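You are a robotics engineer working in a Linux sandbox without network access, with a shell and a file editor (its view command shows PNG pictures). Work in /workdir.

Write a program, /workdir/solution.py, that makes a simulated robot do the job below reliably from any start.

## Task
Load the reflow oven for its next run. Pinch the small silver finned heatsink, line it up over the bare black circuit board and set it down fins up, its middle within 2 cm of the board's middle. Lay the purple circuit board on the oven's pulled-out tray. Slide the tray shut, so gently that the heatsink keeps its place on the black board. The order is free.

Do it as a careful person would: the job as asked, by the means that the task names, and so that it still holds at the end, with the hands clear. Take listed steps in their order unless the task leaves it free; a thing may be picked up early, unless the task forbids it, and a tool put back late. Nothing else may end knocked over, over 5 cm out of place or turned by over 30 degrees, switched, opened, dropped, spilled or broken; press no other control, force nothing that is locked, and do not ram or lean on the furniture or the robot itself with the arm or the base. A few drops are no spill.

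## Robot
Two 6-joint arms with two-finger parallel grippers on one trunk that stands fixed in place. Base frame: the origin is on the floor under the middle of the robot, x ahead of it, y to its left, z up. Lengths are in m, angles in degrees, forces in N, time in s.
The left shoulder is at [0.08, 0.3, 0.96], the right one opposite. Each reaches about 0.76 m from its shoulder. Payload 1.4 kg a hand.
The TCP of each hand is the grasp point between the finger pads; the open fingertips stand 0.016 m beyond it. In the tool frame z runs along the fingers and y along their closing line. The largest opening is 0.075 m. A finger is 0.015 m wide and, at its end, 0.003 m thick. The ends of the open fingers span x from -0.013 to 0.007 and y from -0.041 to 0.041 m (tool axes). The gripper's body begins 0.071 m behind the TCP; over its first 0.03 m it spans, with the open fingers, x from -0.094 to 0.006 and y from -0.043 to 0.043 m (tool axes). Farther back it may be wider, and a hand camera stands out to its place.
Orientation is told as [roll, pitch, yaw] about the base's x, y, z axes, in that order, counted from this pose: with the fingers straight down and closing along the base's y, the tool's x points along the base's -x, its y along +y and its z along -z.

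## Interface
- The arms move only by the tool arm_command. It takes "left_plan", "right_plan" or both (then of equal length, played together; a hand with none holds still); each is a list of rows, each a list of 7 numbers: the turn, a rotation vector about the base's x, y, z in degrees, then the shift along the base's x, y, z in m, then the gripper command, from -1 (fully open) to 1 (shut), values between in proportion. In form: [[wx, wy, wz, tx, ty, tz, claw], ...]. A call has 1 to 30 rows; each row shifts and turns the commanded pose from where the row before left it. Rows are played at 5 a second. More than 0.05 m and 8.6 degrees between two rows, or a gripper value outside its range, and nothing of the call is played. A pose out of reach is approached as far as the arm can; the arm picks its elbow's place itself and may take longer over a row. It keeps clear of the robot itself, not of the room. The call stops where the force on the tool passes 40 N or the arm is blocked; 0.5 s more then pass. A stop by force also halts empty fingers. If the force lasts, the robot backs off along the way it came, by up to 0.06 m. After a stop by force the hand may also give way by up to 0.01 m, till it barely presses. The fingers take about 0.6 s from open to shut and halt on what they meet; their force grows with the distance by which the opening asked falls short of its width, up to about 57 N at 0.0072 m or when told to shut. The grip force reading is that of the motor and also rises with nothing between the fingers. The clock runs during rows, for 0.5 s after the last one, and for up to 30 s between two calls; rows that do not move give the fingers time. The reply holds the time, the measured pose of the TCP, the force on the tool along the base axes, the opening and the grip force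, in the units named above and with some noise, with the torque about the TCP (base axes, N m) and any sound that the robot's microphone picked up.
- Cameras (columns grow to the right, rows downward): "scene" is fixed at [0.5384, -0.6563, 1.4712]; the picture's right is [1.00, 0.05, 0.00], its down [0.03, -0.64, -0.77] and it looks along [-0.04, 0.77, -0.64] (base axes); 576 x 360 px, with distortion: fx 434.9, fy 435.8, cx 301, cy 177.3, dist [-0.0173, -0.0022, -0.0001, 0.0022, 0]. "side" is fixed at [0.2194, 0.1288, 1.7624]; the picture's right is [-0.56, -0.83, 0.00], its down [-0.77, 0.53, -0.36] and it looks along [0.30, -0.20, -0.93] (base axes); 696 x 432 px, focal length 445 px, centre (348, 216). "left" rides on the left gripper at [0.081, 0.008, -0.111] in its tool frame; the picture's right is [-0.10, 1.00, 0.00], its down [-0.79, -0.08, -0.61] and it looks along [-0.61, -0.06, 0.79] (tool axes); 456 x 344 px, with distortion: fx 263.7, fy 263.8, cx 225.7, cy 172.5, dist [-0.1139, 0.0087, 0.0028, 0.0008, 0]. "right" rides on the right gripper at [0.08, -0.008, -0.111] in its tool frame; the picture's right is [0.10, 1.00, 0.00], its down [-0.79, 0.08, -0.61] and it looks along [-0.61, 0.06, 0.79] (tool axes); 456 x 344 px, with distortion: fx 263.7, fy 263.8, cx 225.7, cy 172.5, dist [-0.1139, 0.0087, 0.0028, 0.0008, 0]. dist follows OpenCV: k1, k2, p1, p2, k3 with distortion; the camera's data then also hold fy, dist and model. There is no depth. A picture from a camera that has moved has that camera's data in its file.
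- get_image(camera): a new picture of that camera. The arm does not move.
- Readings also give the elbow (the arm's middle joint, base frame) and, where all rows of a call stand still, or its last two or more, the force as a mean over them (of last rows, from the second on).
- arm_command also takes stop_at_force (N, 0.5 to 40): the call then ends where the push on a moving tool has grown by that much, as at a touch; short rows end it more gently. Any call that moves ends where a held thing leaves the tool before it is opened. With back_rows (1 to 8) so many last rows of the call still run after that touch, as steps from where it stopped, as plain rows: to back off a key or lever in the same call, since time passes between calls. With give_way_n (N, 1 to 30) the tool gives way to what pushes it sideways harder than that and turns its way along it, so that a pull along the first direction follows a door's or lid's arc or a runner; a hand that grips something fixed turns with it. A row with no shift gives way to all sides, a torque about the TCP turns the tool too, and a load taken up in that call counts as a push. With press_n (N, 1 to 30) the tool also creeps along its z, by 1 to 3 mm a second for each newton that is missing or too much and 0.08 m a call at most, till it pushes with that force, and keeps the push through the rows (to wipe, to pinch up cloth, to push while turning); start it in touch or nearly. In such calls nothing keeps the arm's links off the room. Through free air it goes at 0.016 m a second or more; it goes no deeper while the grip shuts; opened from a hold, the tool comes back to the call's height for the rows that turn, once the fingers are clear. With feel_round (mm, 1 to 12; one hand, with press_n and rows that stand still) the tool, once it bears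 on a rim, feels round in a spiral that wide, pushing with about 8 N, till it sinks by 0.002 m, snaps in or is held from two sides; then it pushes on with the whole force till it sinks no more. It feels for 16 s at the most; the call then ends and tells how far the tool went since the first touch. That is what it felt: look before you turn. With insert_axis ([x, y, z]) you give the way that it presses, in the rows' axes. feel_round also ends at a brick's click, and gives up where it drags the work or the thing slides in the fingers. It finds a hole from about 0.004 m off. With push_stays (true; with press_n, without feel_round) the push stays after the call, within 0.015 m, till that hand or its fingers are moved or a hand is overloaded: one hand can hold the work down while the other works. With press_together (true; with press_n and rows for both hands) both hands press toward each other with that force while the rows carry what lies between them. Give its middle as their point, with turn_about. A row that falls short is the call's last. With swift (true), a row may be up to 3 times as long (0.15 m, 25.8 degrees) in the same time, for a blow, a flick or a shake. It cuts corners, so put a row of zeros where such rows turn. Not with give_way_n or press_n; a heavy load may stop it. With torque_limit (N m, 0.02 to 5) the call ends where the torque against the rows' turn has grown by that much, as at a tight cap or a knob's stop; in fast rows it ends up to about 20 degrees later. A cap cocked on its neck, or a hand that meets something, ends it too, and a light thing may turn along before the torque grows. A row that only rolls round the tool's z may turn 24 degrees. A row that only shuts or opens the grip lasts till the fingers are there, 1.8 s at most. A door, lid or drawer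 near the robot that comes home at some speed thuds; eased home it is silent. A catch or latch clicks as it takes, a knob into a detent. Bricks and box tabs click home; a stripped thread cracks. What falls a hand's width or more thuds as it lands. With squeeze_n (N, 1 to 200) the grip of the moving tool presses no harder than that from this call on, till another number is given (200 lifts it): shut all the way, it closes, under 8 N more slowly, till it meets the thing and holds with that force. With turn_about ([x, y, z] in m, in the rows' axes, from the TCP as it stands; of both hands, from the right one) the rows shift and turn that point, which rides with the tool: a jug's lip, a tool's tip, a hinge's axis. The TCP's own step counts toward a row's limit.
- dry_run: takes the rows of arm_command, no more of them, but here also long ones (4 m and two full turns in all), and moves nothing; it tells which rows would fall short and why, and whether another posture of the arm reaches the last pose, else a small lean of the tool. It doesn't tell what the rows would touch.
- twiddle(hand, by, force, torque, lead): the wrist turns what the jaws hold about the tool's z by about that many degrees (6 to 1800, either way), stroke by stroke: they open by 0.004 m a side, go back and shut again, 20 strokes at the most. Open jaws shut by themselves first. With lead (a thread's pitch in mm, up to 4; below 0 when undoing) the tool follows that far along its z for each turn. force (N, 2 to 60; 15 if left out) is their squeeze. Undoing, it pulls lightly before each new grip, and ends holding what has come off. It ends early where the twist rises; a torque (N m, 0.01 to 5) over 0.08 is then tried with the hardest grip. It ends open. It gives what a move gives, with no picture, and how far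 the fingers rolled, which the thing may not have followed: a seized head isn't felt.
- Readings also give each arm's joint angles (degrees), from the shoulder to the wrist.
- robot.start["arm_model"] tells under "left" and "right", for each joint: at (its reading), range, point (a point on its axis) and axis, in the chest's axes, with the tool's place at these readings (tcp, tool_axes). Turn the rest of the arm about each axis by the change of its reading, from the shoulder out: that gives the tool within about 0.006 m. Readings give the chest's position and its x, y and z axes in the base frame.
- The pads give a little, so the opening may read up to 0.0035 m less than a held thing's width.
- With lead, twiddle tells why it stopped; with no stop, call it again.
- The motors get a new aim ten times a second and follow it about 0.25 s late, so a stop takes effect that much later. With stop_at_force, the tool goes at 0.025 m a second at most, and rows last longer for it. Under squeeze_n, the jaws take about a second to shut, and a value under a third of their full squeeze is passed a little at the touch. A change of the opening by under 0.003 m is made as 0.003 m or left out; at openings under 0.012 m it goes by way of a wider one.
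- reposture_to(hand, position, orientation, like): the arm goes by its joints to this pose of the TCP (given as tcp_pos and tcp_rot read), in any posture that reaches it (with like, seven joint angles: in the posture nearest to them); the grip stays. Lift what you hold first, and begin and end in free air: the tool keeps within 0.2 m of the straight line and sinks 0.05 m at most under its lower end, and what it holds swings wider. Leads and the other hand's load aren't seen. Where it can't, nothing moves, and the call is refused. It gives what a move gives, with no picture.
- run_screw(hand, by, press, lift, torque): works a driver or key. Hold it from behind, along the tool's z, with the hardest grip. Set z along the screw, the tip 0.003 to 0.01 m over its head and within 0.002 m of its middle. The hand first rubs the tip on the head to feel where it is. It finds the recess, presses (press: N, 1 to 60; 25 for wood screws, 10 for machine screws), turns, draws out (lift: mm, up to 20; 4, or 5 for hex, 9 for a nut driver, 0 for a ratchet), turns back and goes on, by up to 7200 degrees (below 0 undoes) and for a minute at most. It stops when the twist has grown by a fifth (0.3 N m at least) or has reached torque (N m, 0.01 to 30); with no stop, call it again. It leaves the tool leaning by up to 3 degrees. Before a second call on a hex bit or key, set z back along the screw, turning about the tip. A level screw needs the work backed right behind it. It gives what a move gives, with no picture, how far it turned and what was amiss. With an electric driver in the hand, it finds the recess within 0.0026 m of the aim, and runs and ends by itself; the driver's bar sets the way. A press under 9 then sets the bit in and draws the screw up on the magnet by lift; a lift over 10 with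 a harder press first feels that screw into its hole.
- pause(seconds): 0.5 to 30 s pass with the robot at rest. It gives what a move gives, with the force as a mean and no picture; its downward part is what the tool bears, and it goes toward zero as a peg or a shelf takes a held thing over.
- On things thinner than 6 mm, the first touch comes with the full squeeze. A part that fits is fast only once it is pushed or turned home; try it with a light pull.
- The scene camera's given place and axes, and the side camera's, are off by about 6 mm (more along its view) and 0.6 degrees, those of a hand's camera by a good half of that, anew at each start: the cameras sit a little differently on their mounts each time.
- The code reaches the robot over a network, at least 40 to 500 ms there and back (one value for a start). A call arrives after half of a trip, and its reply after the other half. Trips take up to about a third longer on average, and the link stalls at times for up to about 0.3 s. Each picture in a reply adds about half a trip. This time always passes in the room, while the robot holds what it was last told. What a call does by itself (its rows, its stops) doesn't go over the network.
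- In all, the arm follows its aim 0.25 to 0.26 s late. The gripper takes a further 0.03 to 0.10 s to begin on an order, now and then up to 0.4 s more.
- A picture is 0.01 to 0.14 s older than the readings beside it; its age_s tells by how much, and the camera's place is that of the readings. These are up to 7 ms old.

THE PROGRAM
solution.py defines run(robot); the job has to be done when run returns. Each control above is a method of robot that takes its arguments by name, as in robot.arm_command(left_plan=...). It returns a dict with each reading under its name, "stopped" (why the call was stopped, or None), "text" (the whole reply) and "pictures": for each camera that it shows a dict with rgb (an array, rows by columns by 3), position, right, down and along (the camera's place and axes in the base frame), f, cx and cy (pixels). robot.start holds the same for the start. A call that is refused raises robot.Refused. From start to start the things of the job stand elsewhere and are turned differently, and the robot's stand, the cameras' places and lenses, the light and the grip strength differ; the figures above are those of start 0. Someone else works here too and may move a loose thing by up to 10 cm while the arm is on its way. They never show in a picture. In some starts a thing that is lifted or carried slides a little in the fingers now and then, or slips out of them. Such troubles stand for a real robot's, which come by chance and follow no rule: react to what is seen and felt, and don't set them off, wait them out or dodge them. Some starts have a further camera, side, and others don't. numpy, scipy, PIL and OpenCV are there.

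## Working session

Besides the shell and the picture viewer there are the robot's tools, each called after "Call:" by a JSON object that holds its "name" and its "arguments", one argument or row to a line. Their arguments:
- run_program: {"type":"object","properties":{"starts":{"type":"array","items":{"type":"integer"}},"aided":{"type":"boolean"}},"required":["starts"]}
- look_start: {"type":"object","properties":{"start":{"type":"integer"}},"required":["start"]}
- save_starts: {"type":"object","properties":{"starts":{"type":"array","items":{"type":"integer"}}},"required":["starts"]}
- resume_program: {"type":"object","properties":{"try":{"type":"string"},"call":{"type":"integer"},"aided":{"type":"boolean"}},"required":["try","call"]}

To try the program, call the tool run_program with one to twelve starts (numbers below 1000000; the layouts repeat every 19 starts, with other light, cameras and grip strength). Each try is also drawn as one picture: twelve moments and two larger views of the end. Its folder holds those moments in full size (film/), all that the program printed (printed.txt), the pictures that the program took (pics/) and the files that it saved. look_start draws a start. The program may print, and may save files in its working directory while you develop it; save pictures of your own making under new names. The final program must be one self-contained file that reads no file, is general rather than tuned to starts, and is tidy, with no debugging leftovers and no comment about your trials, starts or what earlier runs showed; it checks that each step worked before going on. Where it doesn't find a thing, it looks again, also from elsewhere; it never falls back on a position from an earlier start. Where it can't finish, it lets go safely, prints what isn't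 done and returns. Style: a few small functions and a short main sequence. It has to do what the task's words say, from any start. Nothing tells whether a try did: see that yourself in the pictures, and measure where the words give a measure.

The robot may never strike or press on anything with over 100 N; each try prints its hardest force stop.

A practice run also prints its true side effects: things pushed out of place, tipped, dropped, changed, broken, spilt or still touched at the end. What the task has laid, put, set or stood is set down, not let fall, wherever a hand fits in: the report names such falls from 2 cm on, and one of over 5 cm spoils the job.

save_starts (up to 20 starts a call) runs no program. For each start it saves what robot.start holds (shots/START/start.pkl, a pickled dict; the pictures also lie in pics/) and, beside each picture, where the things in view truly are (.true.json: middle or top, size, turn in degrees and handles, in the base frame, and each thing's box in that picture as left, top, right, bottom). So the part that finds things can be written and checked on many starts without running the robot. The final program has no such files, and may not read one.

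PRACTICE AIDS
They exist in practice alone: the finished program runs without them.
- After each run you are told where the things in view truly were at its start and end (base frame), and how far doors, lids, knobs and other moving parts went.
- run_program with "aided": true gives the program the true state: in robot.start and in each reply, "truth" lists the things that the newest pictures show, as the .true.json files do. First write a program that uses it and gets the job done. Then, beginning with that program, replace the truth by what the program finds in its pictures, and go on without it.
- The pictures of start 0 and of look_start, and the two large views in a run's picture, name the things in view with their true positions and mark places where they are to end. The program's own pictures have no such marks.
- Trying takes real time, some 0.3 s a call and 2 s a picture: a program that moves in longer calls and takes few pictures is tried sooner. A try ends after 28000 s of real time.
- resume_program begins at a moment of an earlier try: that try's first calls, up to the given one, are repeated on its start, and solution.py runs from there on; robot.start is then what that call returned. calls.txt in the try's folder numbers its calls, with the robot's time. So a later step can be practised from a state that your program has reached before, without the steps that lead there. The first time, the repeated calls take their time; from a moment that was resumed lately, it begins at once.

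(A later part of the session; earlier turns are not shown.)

```bash
cd /workdir/dev && wc -l p*.py && cat mk.sh && cat p1_model.py
```

```text
  174 p1_model.py
  333 p2_vision.py
  243 p3_robot.py
  428 p4_task.py
   78 p9_debug.py
   14 patches.py
 1270 total
#!/bin/bash
cd /workdir/dev
cat p1_model.py p2_vision.py p3_robot.py p4_task.py > sol.py
if [ "$1" = final ]; then cp sol.py ../solution.py; else cat sol.py p9_debug.py > ../solution.py; fi
if [ "$1" = noside ]; then echo "HIDE_SIDE = True" >> ../solution.py; fi
python -c "import ast;ast.parse(open('/workdir/solution.py').read())"
"""Loads the reflow oven: heatsink onto the black board, purple board onto the tray, tray shut.

Work is done in the cell frame: its origin is on the floor under the middle of the pulled-out tray,
x runs into the oven, y to the left and z up. A hand pose is [x, y, z, yaw, pitch, roll]: pitch
leans the fingers forward from straight down, roll tilts their closing line. A part lies at a place
[x, y, z of its foot, yaw].
"""
import itertools
from dataclasses import dataclass, field

import cv2
import numpy as np
from scipy.spatial.transform import Rotation

# ---------------------------------------------------------------- the cell and the robot

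BENCH_Z, TRAY_Z, BOARD_THICKNESS, TRAVEL = 0.85, 0.886, 0.0016, 0.2

# Tints weigh a picture's red, green, blue and roughness; a thing outweighs its surroundings in its tint.
WHITE, DARK, BROWN, BLUE = (1, 0, 0, 0), (-1, 0, 0, 0), (1, 0, -1, 0), (-1, 0, 1, 0)
PURPLE, GREEN, YELLOW = (1, -1.4, 0.4, 0), (-0.7, 1.4, -0.7, 0), (1, 0.4, -1, 0)
GOLD, FINNED = (0.6, 0.6, -0.4, 0), (0.6, 0, -0.45, 1.5)

# Boxes as (low corner, high corner, tint).
PANEL = ((-0.116, -0.167, 0.863), (-0.1025, 0.167, 0.969), WHITE)
TRAY = ((-0.103, -0.15, 0.882), (0.102, 0.15, TRAY_Z), BROWN)
HANDLE = ((-0.158, -0.07, 0.894), (-0.116, 0.07, 0.906), DARK)
LANDMARKS = [
    ((0.10, -0.1695, 0.858), (0.40, 0.1695, 1.06), WHITE),      # oven
    ((0.099, -0.16, 0.982), (0.10, 0.16, 1.055), DARK),         # its fascia
    ((0.0405, -0.469, 0.855), (0.279, -0.291, 0.88), WHITE),    # microscope base
    ((-0.08, 0.301, 0.857), (0.12, 0.539, 0.871), WHITE),       # stencil printer base
    ((-0.2, -0.8, 0.82), (0.5, 0.8, BENCH_Z), BLUE),            # bench top
]
KEEP_OUT = [
    ((0.082, -0.135, 1.005), (0.10, -0.035, 1.04)),             # oven controls
    ((0.06, -0.455, 0.88), (0.09, -0.30, 0.895)),               # microscope controls
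    ((0.11, -0.43, 0.95), (0.28, -0.33, 1.18)),                 # microscope head
    ((-0.095, 0.325, 0.87), (0.12, 0.515, 0.90)),               # stencil frame
    ((-0.04, 0.465, 0.90), (0.08, 0.515, 0.94)),                # squeegee
    ((-0.11, -0.70, 0.85), (0.15, -0.59, 0.875)),               # crimper base
    ((0.04, -0.68, 0.85), (0.15, -0.51, 0.91)),                 # crimper feed
    ((-0.04, -0.675, 0.88), (0.15, -0.625, 1.05)),              # crimper head
    ((-0.17, -0.67, 1.0), (-0.04, -0.63, 1.16)),                # crimper lever
]
TRUNK = ((-0.1, -0.42, 0.78), (0.175, 0.42, 0.87))              # in the base frame
UPPER_ARM, FOREARM, WRIST_LINK = 0.264, 0.252, 0.074
WRIST = np.array([-0.044, 0.0, -0.166])                         # in the tool frame
EYE = np.array([0.08, 0.0, -0.111])                             # the hand's camera
SIGHT = np.array([-0.61, 0.0, 0.79])                            # and its line of sight
PINCH = np.array([-0.003, 0.0, 0.008])                          # where the pads take a low thing
FINGERS_DOWN = np.diag([-1.0, 1.0, -1.0])
MAX_OPENING = 0.075
FIXED_CAMERAS = ("scene", "side")

# Covariances of a pose's error, as [shift, turn in radians].
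CAMERA_DOUBT = np.diag([0.008] * 3 + [0.01] * 3) ** 2
FIRST_DOUBT = np.diag([0.012] * 3 + [0.05] * 3) ** 2            # a hand before its first look
LEAST_DOUBT = np.diag([0.002] * 3 + [0.008] * 3) ** 2
DRIFT = np.diag([0.007] * 3 + [0.04] * 3) ** 2                  # what a metre of travel adds
RANDOM = np.random.default_rng(0)


def grid(*axes):
    return np.array(list(itertools.product(*axes)), float)


def turn_z(points, degrees):
    """Turns points about the vertical; the angles broadcast against the points."""
    points = np.asarray(points, float)
    c, s = np.cos(np.radians(degrees)), np.sin(np.radians(degrees))
    x, y, z = points[..., 0], points[..., 1], points[..., 2]
    return np.stack(np.broadcast_arrays(c * x - s * y, s * x + c * y, z), -1)


def wrap(degrees):
    return (degrees + 180) % 360 - 180


def tool_axes(poses):
    """Rotation matrices whose columns are the tool's x, y and z."""
    angles = poses[..., [3, 5, 4]].reshape(-1, 3) * [1, 1, -1]
    turns = Rotation.from_euler("ZXY", angles, degrees=True).as_matrix()
    return turns.reshape(poses.shape[:-1] + (3, 3)) @ FINGERS_DOWN


def optimise(cost, low, high, first, rounds, seeds=()):
    """Evolutionary search within bounds; returns the cheapest parameters and their cost."""
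    low, high = np.array(low, float), np.array(high, float)
    tries = np.clip(np.vstack([RANDOM.uniform(low, high, (first, len(low))), *seeds]), low, high)
    values, brood = cost(tries), max(first // 4, 40)
    for spread in np.geomspace(0.2, 0.015, rounds):
        keep = np.argsort(values)[:max(brood // 8, 6)]
        steps = RANDOM.normal(0, spread, (brood, len(low))) * (RANDOM.random((brood, len(low))) < 0.6)
        young = np.clip(tries[RANDOM.choice(keep, brood)] + steps * (high - low), low, high)
        tries, values = np.vstack([tries[keep], young]), np.r_[values[keep], cost(young)]
    return tries[values.argmin()], values.min()


def risk(gaps, scale=0.006):
    """The cost of a set of clearances: 1 for each that is nil, fading as it grows."""
    return (np.exp(-np.maximum(gaps, 0) / scale) + 10 * np.maximum(-gaps, 0) / scale).sum(-1)


def box_distance(points, boxes):
    """Signed distance from each point to the nearest box, up to 0.1 m."""
    coords = np.moveaxis(points, -1, 0).astype(np.float32, order="C")
    nearest = np.full(points.shape[:-1], 0.1, np.float32)
    least, most = coords.reshape(3, -1).min(1) - 0.1, coords.reshape(3, -1).max(1) + 0.1
    for low, high, *_ in boxes:
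        if (low > most).any() or (high < least).any():
            continue
        x, y, z = (np.maximum(float(a) - c, c - float(b)) for c, a, b in zip(coords, low, high))
        inside = np.minimum(np.maximum(np.maximum(x, y), z), 0)
        outside = np.sqrt(np.maximum(x, 0) ** 2 + np.maximum(y, 0) ** 2 + np.maximum(z, 0) ** 2)
        nearest = np.minimum(nearest, inside + outside)
    return nearest


def hand_balls(side, opening):
    """The hand as balls [x, y, z, radius] in the tool frame, less the very tips of the fingers."""
    balls = [(0.086, 0.008 * side, -0.119, 0.014)]
    balls += [(x, 0.008 * side, -0.12, 0.007) for x in np.arange(-0.01, 0.08, 0.012)]
    balls += [(-0.044, 0, z, 0.032) for z in (-0.115, -0.14, -0.165, -0.19)]
    balls += [(x, y, z, 0) for x, y, z in grid((-0.094, 0.006), np.linspace(-0.045, 0.045, 5), (-0.06, -0.09))]
    balls += [(x, y, -0.09, 0) for x, y in grid((-0.07, -0.044, -0.02), (-0.045, 0.045))]
    for z, front, thickness in ((0.003, -0.02, 0.008), (-0.012, -0.04, 0.015), (-0.027, -0.065, 0.021),
                                (-0.042, -0.088, 0.027), (-0.06, -0.088, 0.03)):
        for x, sign in grid(np.linspace(front, 0.007, int(-front / 0.02) + 1), (-1, 1)):
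            balls.append((x, sign * (opening / 2 + thickness), z, 0))
    return np.array(balls)


def hand_hulls(opening):
    """Convex sets of tool-frame points that together cover the hand."""
    finger = [(0.007, 0.016, 0.003), (-0.013, 0.016, 0.003), (0.007, -0.04, 0.03), (-0.088, -0.04, 0.022),
              (0.007, -0.06, 0.032), (-0.088, -0.06, 0.022)]
    hulls = [np.array([(x, sign * (opening / 2 + out), z) for x, z, thickness in finger for out in (0, thickness)])
             for sign in (-1, 1)]
    return hulls + [grid((-0.094, 0.003), (-0.045, 0.045), (-0.069, -0.101))]


def fingertips(opening):
    return grid((-0.013, 0.007), (-opening / 2 - 0.003, opening / 2 + 0.003), (0.016,))


def arm_posture(side, tcp, axes):
    """For base-frame tool poses: the reserve of reach (m; below 0 is out of reach) and the arm's balls."""
    def dot(a, b):
        return (a * b).sum(-1)

    up = np.array([0.0, 0.0, 1.0])
    column = np.array([0.06, 0.3 * side, 0.96])
    wrist = tcp + axes @ WRIST
    ahead = (wrist - column) * [1, 1, 0]
    ahead /= np.linalg.norm(ahead, axis=-1, keepdims=True)
    across = np.cross(up, ahead)
    sideways = dot(axes[..., 2], across)
    link = axes[..., 2] - sideways[..., None] * across
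    link /= np.linalg.norm(link, axis=-1, keepdims=True) + 1e-9
    motor = np.cross(link, across)
    knuckle, shoulder = wrist - WRIST_LINK * link, column + 0.02 * ahead
    out, rise = dot(knuckle - shoulder, ahead), (knuckle - shoulder)[..., 2]
    span = np.hypot(out, rise)
    bend = np.arccos(np.clip((span ** 2 - UPPER_ARM ** 2 - FOREARM ** 2) / (2 * UPPER_ARM * FOREARM), -1, 1))
    lean = np.arctan2(out, rise) - np.arctan2(FOREARM * np.sin(bend), UPPER_ARM + FOREARM * np.cos(bend))
    elbow = shoulder + UPPER_ARM * (np.sin(lean)[..., None] * ahead + np.cos(lean)[..., None] * up)
    nod = wrap(np.degrees(np.arctan2(dot(link, ahead), link[..., 2]) - lean - bend) - 13.7)
    swing = np.degrees(np.arcsin(np.clip(sideways, -1, 1)))
    roll = np.degrees(np.arccos(np.clip(-dot(motor, axes[..., 0]), -1, 1)))
    joint_room = np.min([88 - abs(nod), 80 - abs(swing), 118 - roll, 150 - np.degrees(bend)], 0)
    reserve = np.minimum(UPPER_ARM + FOREARM - span, 0.0015 * joint_room)
    centres = [wrist + 0.06 * motor, wrist + 0.035 * motor, knuckle, 0.7 * knuckle + 0.3 * elbow]
    return reserve, np.stack(centres, -2), np.array([0.037, 0.04, 0.043, 0.04])
```

```bash
cd /workdir/dev && cat p2_vision.py
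```

```text
# ---------------------------------------------------------------- pictures

def sample(image, pixels, outside=0.0):
    flat = pixels.reshape(-1, pixels.shape[-2], 2).astype(np.float32)
    values = cv2.remap(image, flat, None, cv2.INTER_LINEAR, borderValue=outside)
    return values.reshape(pixels.shape[:-1] + image.shape[2:])


def hidden(points, eye, boxes):
    """Which points are hidden from the eye by one of the boxes."""
    sight = eye - points + 1e-9
    blocked = np.zeros(points.shape[:-1], bool)
    for low, high, *_ in boxes:
        a, b = (np.add(low, 4e-4) - points) / sight, (np.add(high, -4e-4) - points) / sight
        enter, leave = np.minimum(a, b).max(-1), np.maximum(a, b).min(-1)
        blocked |= (enter < leave) & (leave > 0) & (enter < 1)
    return blocked


def outline(boxes, eye):
    """Visible points on the boxes' silhouettes, with the edge's direction, the inward direction and the tint."""
    rows = []
    for low, high, tint in boxes:
        corners, facing = np.array([low, high]), np.array([eye < low, eye > high])
        for a, i, j in itertools.product(range(3), (0, 1), (0, 1)):
            b, c = (a + 1) % 3, (a + 2) % 3
            if facing[i, b] != facing[j, c]:
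                away = np.hypot(corners[i, b] - eye[b], corners[j, c] - eye[c])
                first, last = np.arctan2([low[a] + 0.005 - eye[a], high[a] - 0.005 - eye[a]], away)
                order, inward = np.argsort([a, b, c]), np.array([0, 1 - 2 * i, 1 - 2 * j])
                for t in eye[a] + away * np.tan(np.arange(first, last, 0.014)):
                    rows.append([*np.array([t, corners[i, b], corners[j, c]])[order], *np.eye(3)[a], *inward[order], *tint])
    rows = np.array(rows)
    return np.split(rows[~hidden(rows[:, :3], eye, boxes + KEEP_OUT)], [3, 6, 9], 1)


class View:
    """A picture with its camera's place and axes in the cell frame."""

    def __init__(self, picture, eye, axes):
        rgb = np.sqrt(picture["rgb"].astype(np.float32) / 255)
        grain = rgb[..., 0] - cv2.GaussianBlur(rgb[..., 0], (0, 0), 1.5)
        self.image = np.dstack([cv2.GaussianBlur(rgb, (0, 0), 0.7), cv2.GaussianBlur(abs(grain), (0, 0), 1.5)])
        self.free = np.ones(rgb.shape[:2], np.float32)
        self.focal = np.array([picture["f"], picture.get("fy", picture["f"])])
        self.centre = np.array([picture["cx"], picture["cy"]])
        self.lens = picture.get("dist", np.zeros(5))
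        self.eye, self.axes, self.registered = eye, axes, True

    def project(self, points):
        local = (points - self.eye) @ self.axes
        x, y = np.moveaxis(local[..., :2] / np.maximum(local[..., 2:], 1e-3), -1, 0)
        k1, k2, p1, p2 = self.lens[:4]
        r2 = np.minimum(x * x + y * y, 2.5)
        gain = 1 + r2 * (k1 + r2 * k2)
        bent = [x * gain + 2 * p1 * x * y + p2 * (r2 + 2 * x * x), y * gain + p1 * (r2 + 2 * y * y) + 2 * p2 * x * y]
        return np.stack(bent, -1) * self.focal + self.centre

    def cover(self, points, radius):
        """Leaves the convex hull of the points, widened by the radius, out of all measurements."""
        depth = (points - self.eye) @ self.axes[:, 2]
        if depth.min() > 0.01:
            filled = points[:, None, None] + np.linspace(0, 1, 4)[:, None] * (points - points[:, None])[:, :, None]
            hull = cv2.convexHull(self.project(filled.reshape(-1, 3)).clip(-2000, 2000).astype(np.int32))
            cv2.fillConvexPoly(self.free, hull, 0)
            cv2.polylines(self.free, [hull], True, 0, int(2 * radius * self.focal[0] / depth.mean()) + 2)

    def rectify(self, points, blockers):
        """The picture's channels at a grid of points; not a number where they cannot be seen."""
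        pixels = self.project(points)
        shade = hidden(points[::4, ::4], self.eye, blockers).astype(np.float32)
        unseen = (sample(self.free, pixels) < 0.99) | (cv2.resize(shade, points.shape[1::-1]) > 0)
        return np.where(unseen[..., None], np.float32("nan"), sample(self.image, pixels))

    def sharpness(self, points):
        """How finely a level surface is pictured at these points; about 1 for the fixed cameras."""
        distance = np.linalg.norm(points - self.eye, axis=-1)
        return np.float32((self.focal[0] / distance / 450) ** 2 * abs(self.eye[2] - points[..., 2]) / distance)

    def edge_frames(self, points, along, inward):
        """The pixels of edge points, with the edge's direction and its inward normal in the picture."""
        pixels = self.project(points)
        tangent = self.project(points + 0.001 * along) - pixels
        tangent /= np.linalg.norm(tangent, axis=1, keepdims=True) + 1e-9
        normal = tangent[:, ::-1] * [1, -1]
        side = np.sign(((self.project(points + 0.001 * inward) - pixels) * normal).sum(1, keepdims=True))
        return pixels, tangent, normal * side

    def best_turn(self, boxes, span):
        """The turn of the camera about itself, by up to span degrees, that lays most outline on edges."""
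        points, along, inward, tints = outline(boxes, self.eye)
        pixels, _, normal = self.edge_frames(points, along, inward)
        axes, flow = self.axes, []
        for nudge in np.eye(3):
            self.axes = axes @ Rotation.from_rotvec(0.1 * nudge, degrees=True).as_matrix()
            flow.append((self.project(points) - pixels) / 0.1)
        self.axes = axes
        near = (abs(pixels - self.centre) < self.centre + 10).all(1)
        if near.sum() < 10:
            return Rotation.identity()
        turns = grid(np.arange(-span, span + 0.1, 0.4), np.arange(-span, span + 0.1, 0.4), np.linspace(-span, span, 7))
        moved = pixels[near] + np.einsum("ta,anp->tnp", turns, np.array(flow)[:, near])
        inner, outer = moved + 2 * normal[near], moved - 2 * normal[near]
        soft = cv2.GaussianBlur(self.image, (0, 0), 1.5)
        contrast = ((sample(soft, inner) - sample(soft, outer)) * tints[near]).sum(-1).clip(-0.06, 0.12)
        usable = sample(self.free, inner) * sample(self.free, outer) > 0.99
        merit = (contrast * usable).sum(1) - 0.3 * (turns ** 2).sum(1) / span ** 2
        return Rotation.from_rotvec(axes @ turns[merit.argmax()], degrees=True)

    def find_edges(self, boxes, reach):
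        """Outline points, the edge pixels found near them, their normals, and how many could have been seen."""
        points, along, inward, tints = outline(boxes, self.eye)
        pixels, tangent, normal = self.edge_frames(points, along, inward)
        steps = np.arange(-reach - 1, reach + 1.01, 0.5)
        lines = pixels[:, None] + steps[:, None] * normal[:, None]
        profile = np.mean([sample(self.image, lines + k * tangent[:, None]) for k in (-1.5, 0, 1.5)], 0)
        profile = (profile * tints[:, None]).sum(-1)
        rise = profile[:, 4:] - profile[:, :-4]
        before, peak, after, steps = rise[:, :-2], rise[:, 1:-1], rise[:, 2:], steps[3:-3]
        strength = np.where((peak > before) & (peak >= after), np.minimum(peak, 0.12), 0)
        best = np.arange(len(points)), (strength * np.exp(-0.5 * (steps / reach) ** 2)).argmax(1)
        bulge = np.minimum(before - 2 * peak + after, -1e-6)[best]
        offset = steps[best[1]] + 0.25 * (before - after)[best] / bulge
        visible = sample(self.free, lines).min(1) > 0.99
        good = visible & (strength[best] > 0.025)
        return points[good], (pixels + offset[:, None] * normal)[good], normal[good], visible.sum()

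    def register(self, boxes, pivot, doubt):
        """Corrects the camera's pose by the boxes' edges, as a shift and a turn about the pivot.

        Returns the correction and its covariance; these stay zero and the doubt if the edges do not fit.
        """
        eye, axes, prior = self.eye, self.axes, np.linalg.inv(doubt)

        def apply(error):
            turn = Rotation.from_rotvec(error[3:]).as_matrix()
            self.eye, self.axes = pivot + error[:3] + turn @ (eye - pivot), turn @ axes

        def misfit(error):
            apply(error)
            return ((self.project(points) - found) * normal).sum(1)

        spread = np.sqrt(np.diag(doubt))
        turn = self.best_turn(boxes, min(np.degrees(2 * spread[3:].max() + 3 * spread[:3].max()), 7.0))
        error = np.r_[eye - pivot - turn.apply(eye - pivot), turn.as_rotvec()]
        for reach in (7, 5, 4, 3, 3):
            apply(error)
            points, found, normal, visible = self.find_edges(boxes, reach)
            noise = np.hypot(0.7, 0.0015 * self.focal[0] / np.linalg.norm(points - self.eye, axis=1))
            for _ in range(3):
                residual = misfit(error)
                slope = np.stack([(misfit(error + 1e-4 * step) - residual) / 1e-4 for step in np.eye(6)], 1)
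                weight = 0.15 / noise ** 2 / (1 + (residual / (0.25 * reach + 0.5 * noise)) ** 2) ** 2
                certainty = slope.T @ (slope * weight[:, None]) + prior
                error = error - np.linalg.solve(certainty, slope.T @ (weight * residual) + prior @ error)
        self.fit = (abs(misfit(error)) < noise).sum(), visible, error @ prior @ error
        self.registered = self.fit[0] >= max(15, 0.3 * visible) and error @ prior @ error < 40
        if not self.registered:
            apply(np.zeros(6))
            return np.zeros(6), doubt
        return error, np.linalg.inv(certainty)

    def measure(self, marks, place, blockers):
        """Fits fine marks near a place, in distance and tilt too.

        Returns where their middle seems to be, the rotation vector from the place's pose to theirs, and the match.
        """
        middle = place[:3] + [0, 0, marks[0][0]]
        pairs = np.hstack([np.dstack([[inner, outer], np.full((2, len(inner)), z - marks[0][0])])
                           for z, _, inner, outer in marks])
        pairs, tints = turn_z(pairs, place[3]), np.vstack([[tint] * len(inner) for _, tint, inner, _ in marks])
        visible = ((sample(self.free, self.project(middle + pairs)) > 0.99)
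                   & ~hidden(middle + pairs, self.eye, blockers)).all(0)
        if visible.mean() < 0.45:
            return middle, np.zeros(3), 0.0
        pairs, tints = pairs[:, visible], tints[visible]
        sight = (middle - self.eye) / np.linalg.norm(middle - self.eye)
        across = np.cross(sight, (0, 0, 1)) / np.hypot(*sight[:2])
        slides = np.array([across, np.cross(across, sight), sight])

        def match(fits, enough):
            turns = Rotation.from_rotvec(fits[:, 3:]).as_matrix().transpose(0, 2, 1)
            points = (middle + fits[:, :3] @ slides)[:, None, None] + pairs @ turns[:, None]
            colours = sample(self.image, self.project(points))
            return np.tanh(((colours[:, 0] - colours[:, 1]) * tints).sum(-1) / enough).mean(1)

        def cost(fits):
            plausible = 3 * (fits[:, 3:5] ** 2).sum(1) + 20 * fits[:, 2] ** 2
            return plausible - match(fits, 0.08)

        play = np.array([0.014, 0.011, 0.018, 0.01, 0.01, 0.1])
        fit, _ = optimise(cost, -play, play, 5000, 5, [np.zeros(6)])
        play = np.array([0.002, 0.002, 0.008, 0.07, 0.07, 0.05])
        fit, _ = optimise(lambda fits: cost(fits) - match(fits, 0.25), fit - play, fit + play, 600, 10, [fit])
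        return middle + fit[:3] @ slides, fit[3:], match(fit[None], 0.04)[0]


def mark(x, y, z, tint, gap=0.003, step=0.008):
    """A level rectangle that stands out in its tint, as pairs of points just inside and outside its border."""
    inner, outer = [], []
    for axis, (span, other) in enumerate(((x, y), (y, x))):
        count = max(1, round((other[1] - other[0]) / step))
        inset = min(gap, (span[1] - span[0]) / 2)
        for t, (edge, sign) in itertools.product(np.arange(0.5, count) / count, zip(span, (1, -1))):
            along = other[0] + t * (other[1] - other[0])
            inner.append(np.roll([edge + sign * inset, along], axis))
            outer.append(np.roll([edge - sign * gap, along], axis))
    return z, tint, np.array(inner), np.array(outer)


def search(views, marks, zone, level, yaws, blockers=(), pitch=0.005):
    """The place in the zone where the marks match the views best, and how well (0 to 1)."""
    size = max(np.linalg.norm(outer, axis=1).max() for *_, outer in marks) + 0.015
    cell_size = pitch / 4
    corner = np.array([zone[0][0], zone[1][0]]) - size
    plane = np.stack(np.meshgrid(*[np.arange(low - size, high + size, cell_size) for low, high in zone]), -1)
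    groups = []
    for z in sorted({m[0] for m in marks}):
        points = np.dstack([plane, np.full(plane.shape[:2], level + z)])
        plans = [view.rectify(points, blockers) for view in views]
        for tint in sorted({m[1] for m in marks if m[0] == z}):
            pairs = np.stack([np.vstack([m[k] for m in marks if m[:2] == (z, tint)]) for k in (2, 3)])
            groups.append((pairs, [plan @ np.float32(tint) for plan in plans]))

    def match(spots, yaw, thin=1):
        at = ((spots - corner) / cell_size).astype(np.float32)[:, None]
        c, s = np.cos(np.radians(yaw))[..., None], np.sin(np.radians(yaw))[..., None]
        weights = [view.sharpness(np.c_[spots, np.full(len(spots), level)])[:, None] for view in views]
        evidence, seen, count = 0, 0, 0
        for pairs, layers in groups:
            inner, outer = (at + np.float32(np.stack([c * x - s * y, s * x + c * y], -1) / cell_size)
                            for x, y in pairs[:, ::thin].transpose(0, 2, 1))
            total, heard = 0, 1e-9
            for layer, weight in zip(layers, weights):
                contrast = np.tanh((sample(layer, inner, np.nan) - sample(layer, outer, np.nan)) / 0.08)
                visible = np.isfinite(contrast)
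                total = total + weight * np.where(visible, np.maximum(contrast, 0.6 * contrast), 0)
                heard = heard + weight * visible
            evidence, seen = evidence + (total / heard).sum(1), seen + (heard > 1e-6).sum(1)
            count += inner.shape[1]
        return evidence / np.maximum(seen, 0.8 * count)

    spots = grid(*[np.arange(low, high + 1e-6, pitch) for low, high in zone])
    coarse = np.array([match(spots, np.array(yaw), 3) for yaw in yaws])
    results, play = [], np.array([1.5 * pitch, 1.5 * pitch, abs(yaws[1] - yaws[0])])
    for _ in range(5):
        k, i = np.unravel_index(coarse.argmax(), coarse.shape)
        seed = np.r_[spots[i], yaws[k]]
        results.append(optimise(lambda p: -match(p[:, :2], p[:, 2]), seed - play, seed + play, 200, 5, [seed]))
        coarse[np.ix_(abs(wrap(yaws - yaws[k])) < 40, np.linalg.norm(spots - spots[i], axis=1) < 0.02)] = -1
    (x, y, yaw), cost = min(results, key=lambda result: result[1])
    return np.array([x, y, level, wrap(yaw)]), -cost


# ---------------------------------------------------------------- the parts

@dataclass
class Grip:
    """A way to pinch a part, in the part's frame."""
    point: tuple        # where the pads close
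    heading: float      # the hand's yaw
    width: float
    opening: float      # of the fingers on their way in
    height: float       # of the fingertips over the part's foot
    play: float         # how far the pinch may move toward the hand

    @property
    def release(self):
        return self.width + 0.02


@dataclass(eq=False)
class Part:
    name: str
    size: tuple
    marks: list         # to find it by
    details: list       # to measure it by from nearby
    grips: list
    period: float = 360
    place: np.ndarray = None
    lookalikes: list = field(default_factory=list)      # boxes where a close look did not find it

    def points(self, places, counts=(3, 3, 2)):
        """A grid of points through the part's box, for each place."""
        spans = [np.linspace(-s / 2, s / 2, n) for s, n in zip(self.size[:2], counts)]
        local = grid(*spans, np.linspace(0, self.size[2], counts[2]))
        return places[..., None, :3] + turn_z(local, places[..., 3:])

    def distance(self, points):
        length, width, height = self.size
        box = (-length / 2, -width / 2, 0), (length / 2, width / 2, height)
        return box_distance(turn_z(points - self.place[:3], -self.place[3]), [box])


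def disc(x, y, z, tint, gap, count):
    """A round spot of 2.8 mm radius, given as a mark is."""
    ring = turn_z([1, 0, 0], np.arange(count) * 360 / count)[:, :2]
    return z, tint, (x, y) + (0.0028 - gap) * ring, (x, y) + (0.0028 + gap) * ring


def make_heatsink():
    top, fins = 0.022, np.linspace(-0.02425, 0.02425, 10)
    flanks, ends = grid(fins, np.linspace(-0.016, 0.016, 4)), grid(fins, (-0.0188, 0.0188))
    details = [(top, WHITE, flanks, flanks + (step, 0)) for step in (-0.0022, 0.0022)]
    outermost = grid(fins[[0, -1]], np.linspace(-0.016, 0.016, 16))
    details += [(top, WHITE, ends, ends * (1, 1.13))] * 2 + [(top, WHITE, outermost, outermost * (11 / 9, 1))]
    grips = [Grip((0, 0, 0), heading, 0.04, 0.064, 0.007, 0.012) for heading in (0, 180)]
    grips += [Grip((0, 0, 0), heading, 0.05, 0.072, 0.007, 0.008) for heading in (90, 270)]
    marks = [mark((-0.025, 0.025), (-0.02, 0.02), top, FINNED, 0.0035, 0.004)]
    return Part("heatsink", (0.05, 0.04, top), marks, details, grips, 180)


def make_boards():
    top, corners = BOARD_THICKNESS, grid((-0.04, 0.04), (-0.025, 0.025))
    pads = [disc(x, y, top, GOLD, 0.0022, 4) for x, y in corners]
    fine_pads = [disc(x, y, top, YELLOW, 0.0011, 12) for x, y in corners]
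    rows = [((-0.0135, 0.0135), y) for y in ((0.012, 0.018), (-0.018, -0.012))]
    black = Part("black board", (0.09, 0.06, top),
                 pads + [mark(*row, top, GOLD, 0.0025) for row in rows] +
                 [mark((-0.045, 0.045), (-0.03, 0.03), top, DARK, 0.002, 0.01),
                  mark((-0.032, 0.017), (-0.028, -0.02), top, GOLD, 0.002, 0.012)],
                 fine_pads + [mark(*row, top, YELLOW, 0.0012, 0.004) for row in rows], [])
    block = (-0.032, 0.017), (0.0175, 0.0275), 0.0135, GREEN
    purple = Part("purple board", (0.09, 0.06, 0.014),
                  pads + [mark((-0.045, 0.045), (-0.03, 0.03), top, PURPLE, 0.0025), mark(*block, 0.004, 0.005),
                          mark((-0.031, 0.017), (-0.027, -0.017), top, GOLD, 0.002, 0.012)] +
                  [disc(x, 0.008, 0.013, WHITE, 0.0022, 4) for x in (0.022, 0.033)],
                  fine_pads + [disc(0.032, -0.018, top, YELLOW, 0.0011, 8), mark(*block, 0.0012, 0.007)],
                  [Grip((-0.006, 0.0225, 0), heading, 0.01, 0.032, 0.004, 0.012) for heading in (0, 180)] +
                  [Grip((-0.038, -0.0025, 0), heading, 0.008, 0.032, 0.003, 0.004) for heading in (90, 270)])
    return black, purple
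```

```bash
cd /workdir/dev && cat p3_robot.py
```

```text
# ---------------------------------------------------------------- the cell as seen, and the hands

NO_LOAD = np.zeros((0, 3))


class Setback(Exception):
    """A step did not work out; the job may go on after a fresh look."""


def camera_pose(picture):
    axes = np.array([picture["right"], picture["down"], picture["along"]]).T
    return np.array(picture["position"]), Rotation.from_matrix(axes).as_matrix()


class Cell:
    """Where the oven stands, what lies around it, and the cameras and hands that work there."""

    def __init__(self, robot, origin):
        self.robot, self.origin = robot, origin[:3]
        self.turn = Rotation.from_euler("z", origin[3], degrees=True).as_matrix()
        self.slid = 0.0
        self.parts = self.heatsink, self.black, self.purple = make_heatsink(), *make_boards()
        self.hands = [Hand(self, "left", 1), Hand(self, "right", -1)]
        self.cameras = {name: None for name in FIXED_CAMERAS if name in robot.start["pictures"]}

    def from_base(self, points):
        return (points - self.origin) @ self.turn

    def to_base(self, points):
        return points @ self.turn.T + self.origin

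    def drawer(self):
        """The panel, the tray and the handle as far as they have slid."""
        step = [self.slid, 0, 0]
        return [(np.add(low, step), np.add(high, step), tint) for low, high, tint in (PANEL, TRAY, HANDLE)]

    def landmarks(self):
        return LANDMARKS + self.drawer()[:2]

    def fixtures(self):
        return LANDMARKS + KEEP_OUT + self.drawer()

    def distance(self, points, skip=()):
        """From each point to the nearest fixture, part or the robot's trunk."""
        trunk = self.from_base(np.array(TRUNK))
        gaps = [part.distance(points) for part in self.parts if part.place is not None and part not in skip]
        return np.min([box_distance(points, self.fixtures() + [trunk]), *gaps], 0)

    def snap(self, camera):
        return self.robot.get_image(camera=camera)["pictures"][camera]

    def mask_arms(self, view, owner=None):
        for hand in self.hands:
            for hull in hand_hulls(hand.opening) + ([hand.load] if len(hand.load) else []):
                view.cover(hand.tcp + hull @ hand.axes.T, 0.003 if hand is owner else 0.008)
            if hand is not owner:
                for ends, radius in hand.limbs():
                    view.cover(np.array(ends), radius)

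    def look(self):
        """Fresh views from the fixed cameras; each is registered to the landmarks once."""
        views = []
        for name, pose in self.cameras.items():
            picture = self.snap(name)
            eye, axes = camera_pose(picture)
            view = View(picture, *(pose or (self.from_base(eye), self.turn.T @ axes)))
            self.mask_arms(view)
            if pose is None:
                view.register(self.landmarks(), view.eye, CAMERA_DOUBT)
                self.cameras[name] = (view.eye, view.axes) if view.registered else None
            views.append(view)
        return views


class Hand:
    """One arm. Its readings are corrected by what its camera sees of the landmarks."""

    def __init__(self, cell, name, side):
        self.cell, self.name, self.side = cell, name, side
        self.shift, self.twist, self.doubt = np.zeros(3), np.eye(3), FIRST_DOUBT
        self.claw, self.load, self.poor_views = -1.0, NO_LOAD, []
        self.read(cell.robot.start)

    def read(self, reply):
        turn = Rotation.from_euler("xyz", reply[self.name + "_tcp_rot"], degrees=True).as_matrix()
        self.tcp = self.cell.from_base(np.array(reply[self.name + "_tcp_pos"])) + self.shift
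        self.axes = self.twist @ self.cell.turn.T @ turn @ FINGERS_DOWN
        self.elbow = self.cell.from_base(np.array(reply[self.name + "_elbow"]))
        self.opening = reply[self.name + "_opening"]

    @property
    def pose(self):
        yaw, roll, pitch = Rotation.from_matrix(self.axes @ FINGERS_DOWN).as_euler("ZXY", degrees=True)
        return np.r_[self.tcp, yaw, -pitch, roll]

    def arm(self, tcp, axes):
        """The reserve of reach and the arm's balls for true tool poses."""
        cell = self.cell
        reserve, centres, radii = arm_posture(self.side, cell.to_base(tcp - self.shift), cell.turn @ self.twist.T @ axes)
        return reserve, cell.from_base(centres) + self.shift, radii

    def limbs(self):
        """The arm as (end points, radius) of capsules."""
        motor, _, knuckle, _ = self.arm(self.tcp, self.axes)[1]
        wrist, palm, eye = self.tcp + np.array([WRIST, [-0.044, 0, -0.1], EYE]) @ self.axes.T
        shoulder = self.cell.from_base(np.array([0.08, 0.3 * self.side, 0.96]))
        return [((shoulder, self.elbow), 0.06), ((self.elbow, knuckle), 0.055), ((knuckle, wrist, motor), 0.05),
                ((wrist, palm), 0.04), ((palm, eye), 0.025)]

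    def gaps(self, poses, opening, skip=(), landing=False):
        """For each pose the clearances of hand, load and arm, and last the reserve of reach.

        At a landing the fingertips are meant to be near what is under them, so they count as raised.
        """
        tcp, axes = poses[..., :3], tool_axes(poses)
        reserve, centres, radii = self.arm(tcp, axes)
        balls = hand_balls(self.side, opening)
        ends = fingertips(opening) if landing else np.vstack([fingertips(opening), self.load])
        points = tcp[..., None, :] + np.vstack([balls[:, :3], ends]) @ np.swapaxes(axes, -1, -2)
        points[..., len(balls):, 2] += 0.02 * landing
        gaps = self.cell.distance(np.concatenate([points, centres], -2), skip)
        return np.concatenate([gaps - np.r_[balls[:, 3], np.zeros(len(ends)), radii], reserve[..., None] - 0.004], -1)

    def look(self):
        """A view from the hand's camera, registered to the landmarks."""
        picture = self.cell.snap(self.name)
        eye, axes = camera_pose(picture)
        lever = self.cell.from_base(eye) + self.shift - self.tcp
        view = View(picture, self.tcp + self.twist @ lever, self.twist @ self.cell.turn.T @ axes)
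        self.cell.mask_arms(view, self)
        self.correct(*view.register(self.cell.landmarks(), self.tcp, self.doubt + LEAST_DOUBT))
        return view

    def correct(self, error, doubt):
        turn = Rotation.from_rotvec(error[3:]).as_matrix()
        self.shift, self.twist, self.doubt = self.shift + error[:3], turn @ self.twist, doubt
        self.tcp, self.axes = self.tcp + error[:3], turn @ self.axes

    def level(self, view, point, tilt, height):
        """Corrects hand and view by a level surface of known height that seemed to lie at this point and tilt.

        Returns where the point lies after that.
        """
        lever, doubt = point - self.tcp, self.doubt + LEAST_DOUBT
        slope = np.vstack([[0, 0, 1, lever[1], -lever[0], 0], np.eye(6)[3:5]])
        gain = doubt @ slope.T @ np.linalg.inv(slope @ doubt @ slope.T + np.diag([0.001, 0.025, 0.025]) ** 2)
        error = gain @ np.r_[height - point[2], -tilt[:2]]
        turn = Rotation.from_rotvec(error[3:]).as_matrix()
        view.eye, view.axes = self.tcp + error[:3] + turn @ (view.eye - self.tcp), turn @ view.axes
        self.correct(error, doubt - gain @ slope @ doubt)
        return self.tcp + turn @ lever

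    def play(self, rows, **options):
        """Plays rows of [turn, shift] in the base frame; raises a setback if the arm is stopped."""
        for first in range(0, len(rows), 30):
            plan = [[*map(float, row), self.claw] for row in rows[first:first + 30]]
            before = self.pose
            reply = self.cell.robot.arm_command(**{self.name + "_plan": plan}, **options)
            for hand in self.cell.hands:
                hand.read(reply)
            self.doubt = self.doubt + DRIFT * stride(self.pose - before)
            if reply["stopped"]:
                raise Setback(f"the {self.name} arm was stopped: {reply['stopped']}")

    def follow(self, poses, speed=0.1):
        """Moves along straight legs through the poses, counted from where the hand is now."""
        path = [self.pose]
        for pose in poses:
            count = int(np.ceil(stride(pose - path[-1]) / (0.2 * speed) + 1e-6))
            path += list(np.linspace(path[-1], pose, count + 1)[1:])
        path = np.array(path + path[-1:])
        axes = self.cell.turn @ self.twist.T @ tool_axes(path)
        turns = Rotation.from_matrix(axes[1:] @ axes[:-1].transpose(0, 2, 1)).as_rotvec(degrees=True)
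        self.play(np.c_[turns, np.diff(path[:, :3], axis=0) @ self.cell.turn.T])

    def settle(self, pose, within=0.004):
        """Makes up for what the soft joints fall short of the pose."""
        for _ in range(3):
            if np.linalg.norm(pose[:3] - self.tcp) > within or abs(pose - self.pose)[3:].max() > 2:
                self.follow([pose], 0.06)

    def travel(self, goal, skip=(), speed=0.1):
        """Goes to the pose by a route that keeps clear of everything but the skipped parts."""
        start = self.pose
        shares = np.linspace(0, 3, 34)
        blend = np.clip(1 - abs(shares[:, None] - np.arange(4)), 0, 1)

        def corners(bends):
            return np.linspace(start, goal, 4) + np.pad(bends.reshape(-1, 2, 5), ((0, 0), (1, 1), (0, 1)))

        def cost(bends):
            poses = blend @ corners(bends)
            legs = stride(np.diff(poses, axis=1))
            danger = risk(self.gaps(poses, self.opening, skip), 0.009)
            if len(self.load):      # carried low and over the bench, in case it slips
                danger += 20 * (poses[..., 2] - BENCH_Z).clip(0) + 100 * (-0.15 - poses[..., 0]).clip(0)
            return (legs * (1 + danger[:, 1:] + danger[:, :-1])).sum(1)

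        play = min(0.02 + stride(goal - start), 0.15) * np.array([1, 1, 1, 250, 200] * 2)
        bends, _ = optimise(cost, -play, play, 200, 9, [np.zeros(10), play * np.array([0, 0, 0.5, 0, 0] * 2)])
        route = corners(bends)[0]
        least = self.gaps(blend @ route, self.opening, skip).min(1)
        if least.min() < min(least[0], least[-1], 0.004) - 0.004:
            raise Setback(f"no clear way for the {self.name} hand")
        self.follow(route[1:], speed)
        self.settle(goal)

    def creep(self, goal, way, give, step=0.004, speed=0.012):
        """Feels its way to the goal along a direction, step by step.

        A touch shows as command that does not turn into motion. Stops when that adds up to give, and returns it.
        """
        way, wound = np.array(way, float), 0.0
        while wound < give:
            gap = goal - self.pose
            ahead = gap[:3] @ way
            if ahead < 0.001:
                break
            length, before = np.clip(ahead, step / 2, step), self.tcp
            aside = (gap - np.r_[ahead * way, 0, 0, 0]) * (0.5 if wound < 0.003 else 0.2)
            self.follow([self.pose + aside + np.r_[length * way, 0, 0, 0]], speed)
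            moved = (self.tcp - before) @ way
            wound = 0.0 if moved > 0.6 * length else wound + length - moved
        return wound

    def move_by(self, shift, speed=0.05):
        self.follow([self.pose + np.r_[shift, 0, 0, 0]], speed)

    def set_opening(self, opening, **options):
        self.claw = 1 - 2 * opening / MAX_OPENING
        self.play(np.zeros((3, 6)), **options)

    def park(self):
        home = self.cell.from_base(np.array([0.28, 0.33 * self.side, 1.05]))
        if np.linalg.norm(home - self.tcp) > 0.03:
            self.travel(np.r_[home, 0, 20, 0], speed=0.15)


def stride(change):
    """The size of a change of pose in metres, with 200 degrees counting as one."""
    return np.sqrt((change[..., :3] ** 2).sum(-1) + (change[..., 3:] ** 2).sum(-1) / 200 ** 2)
```

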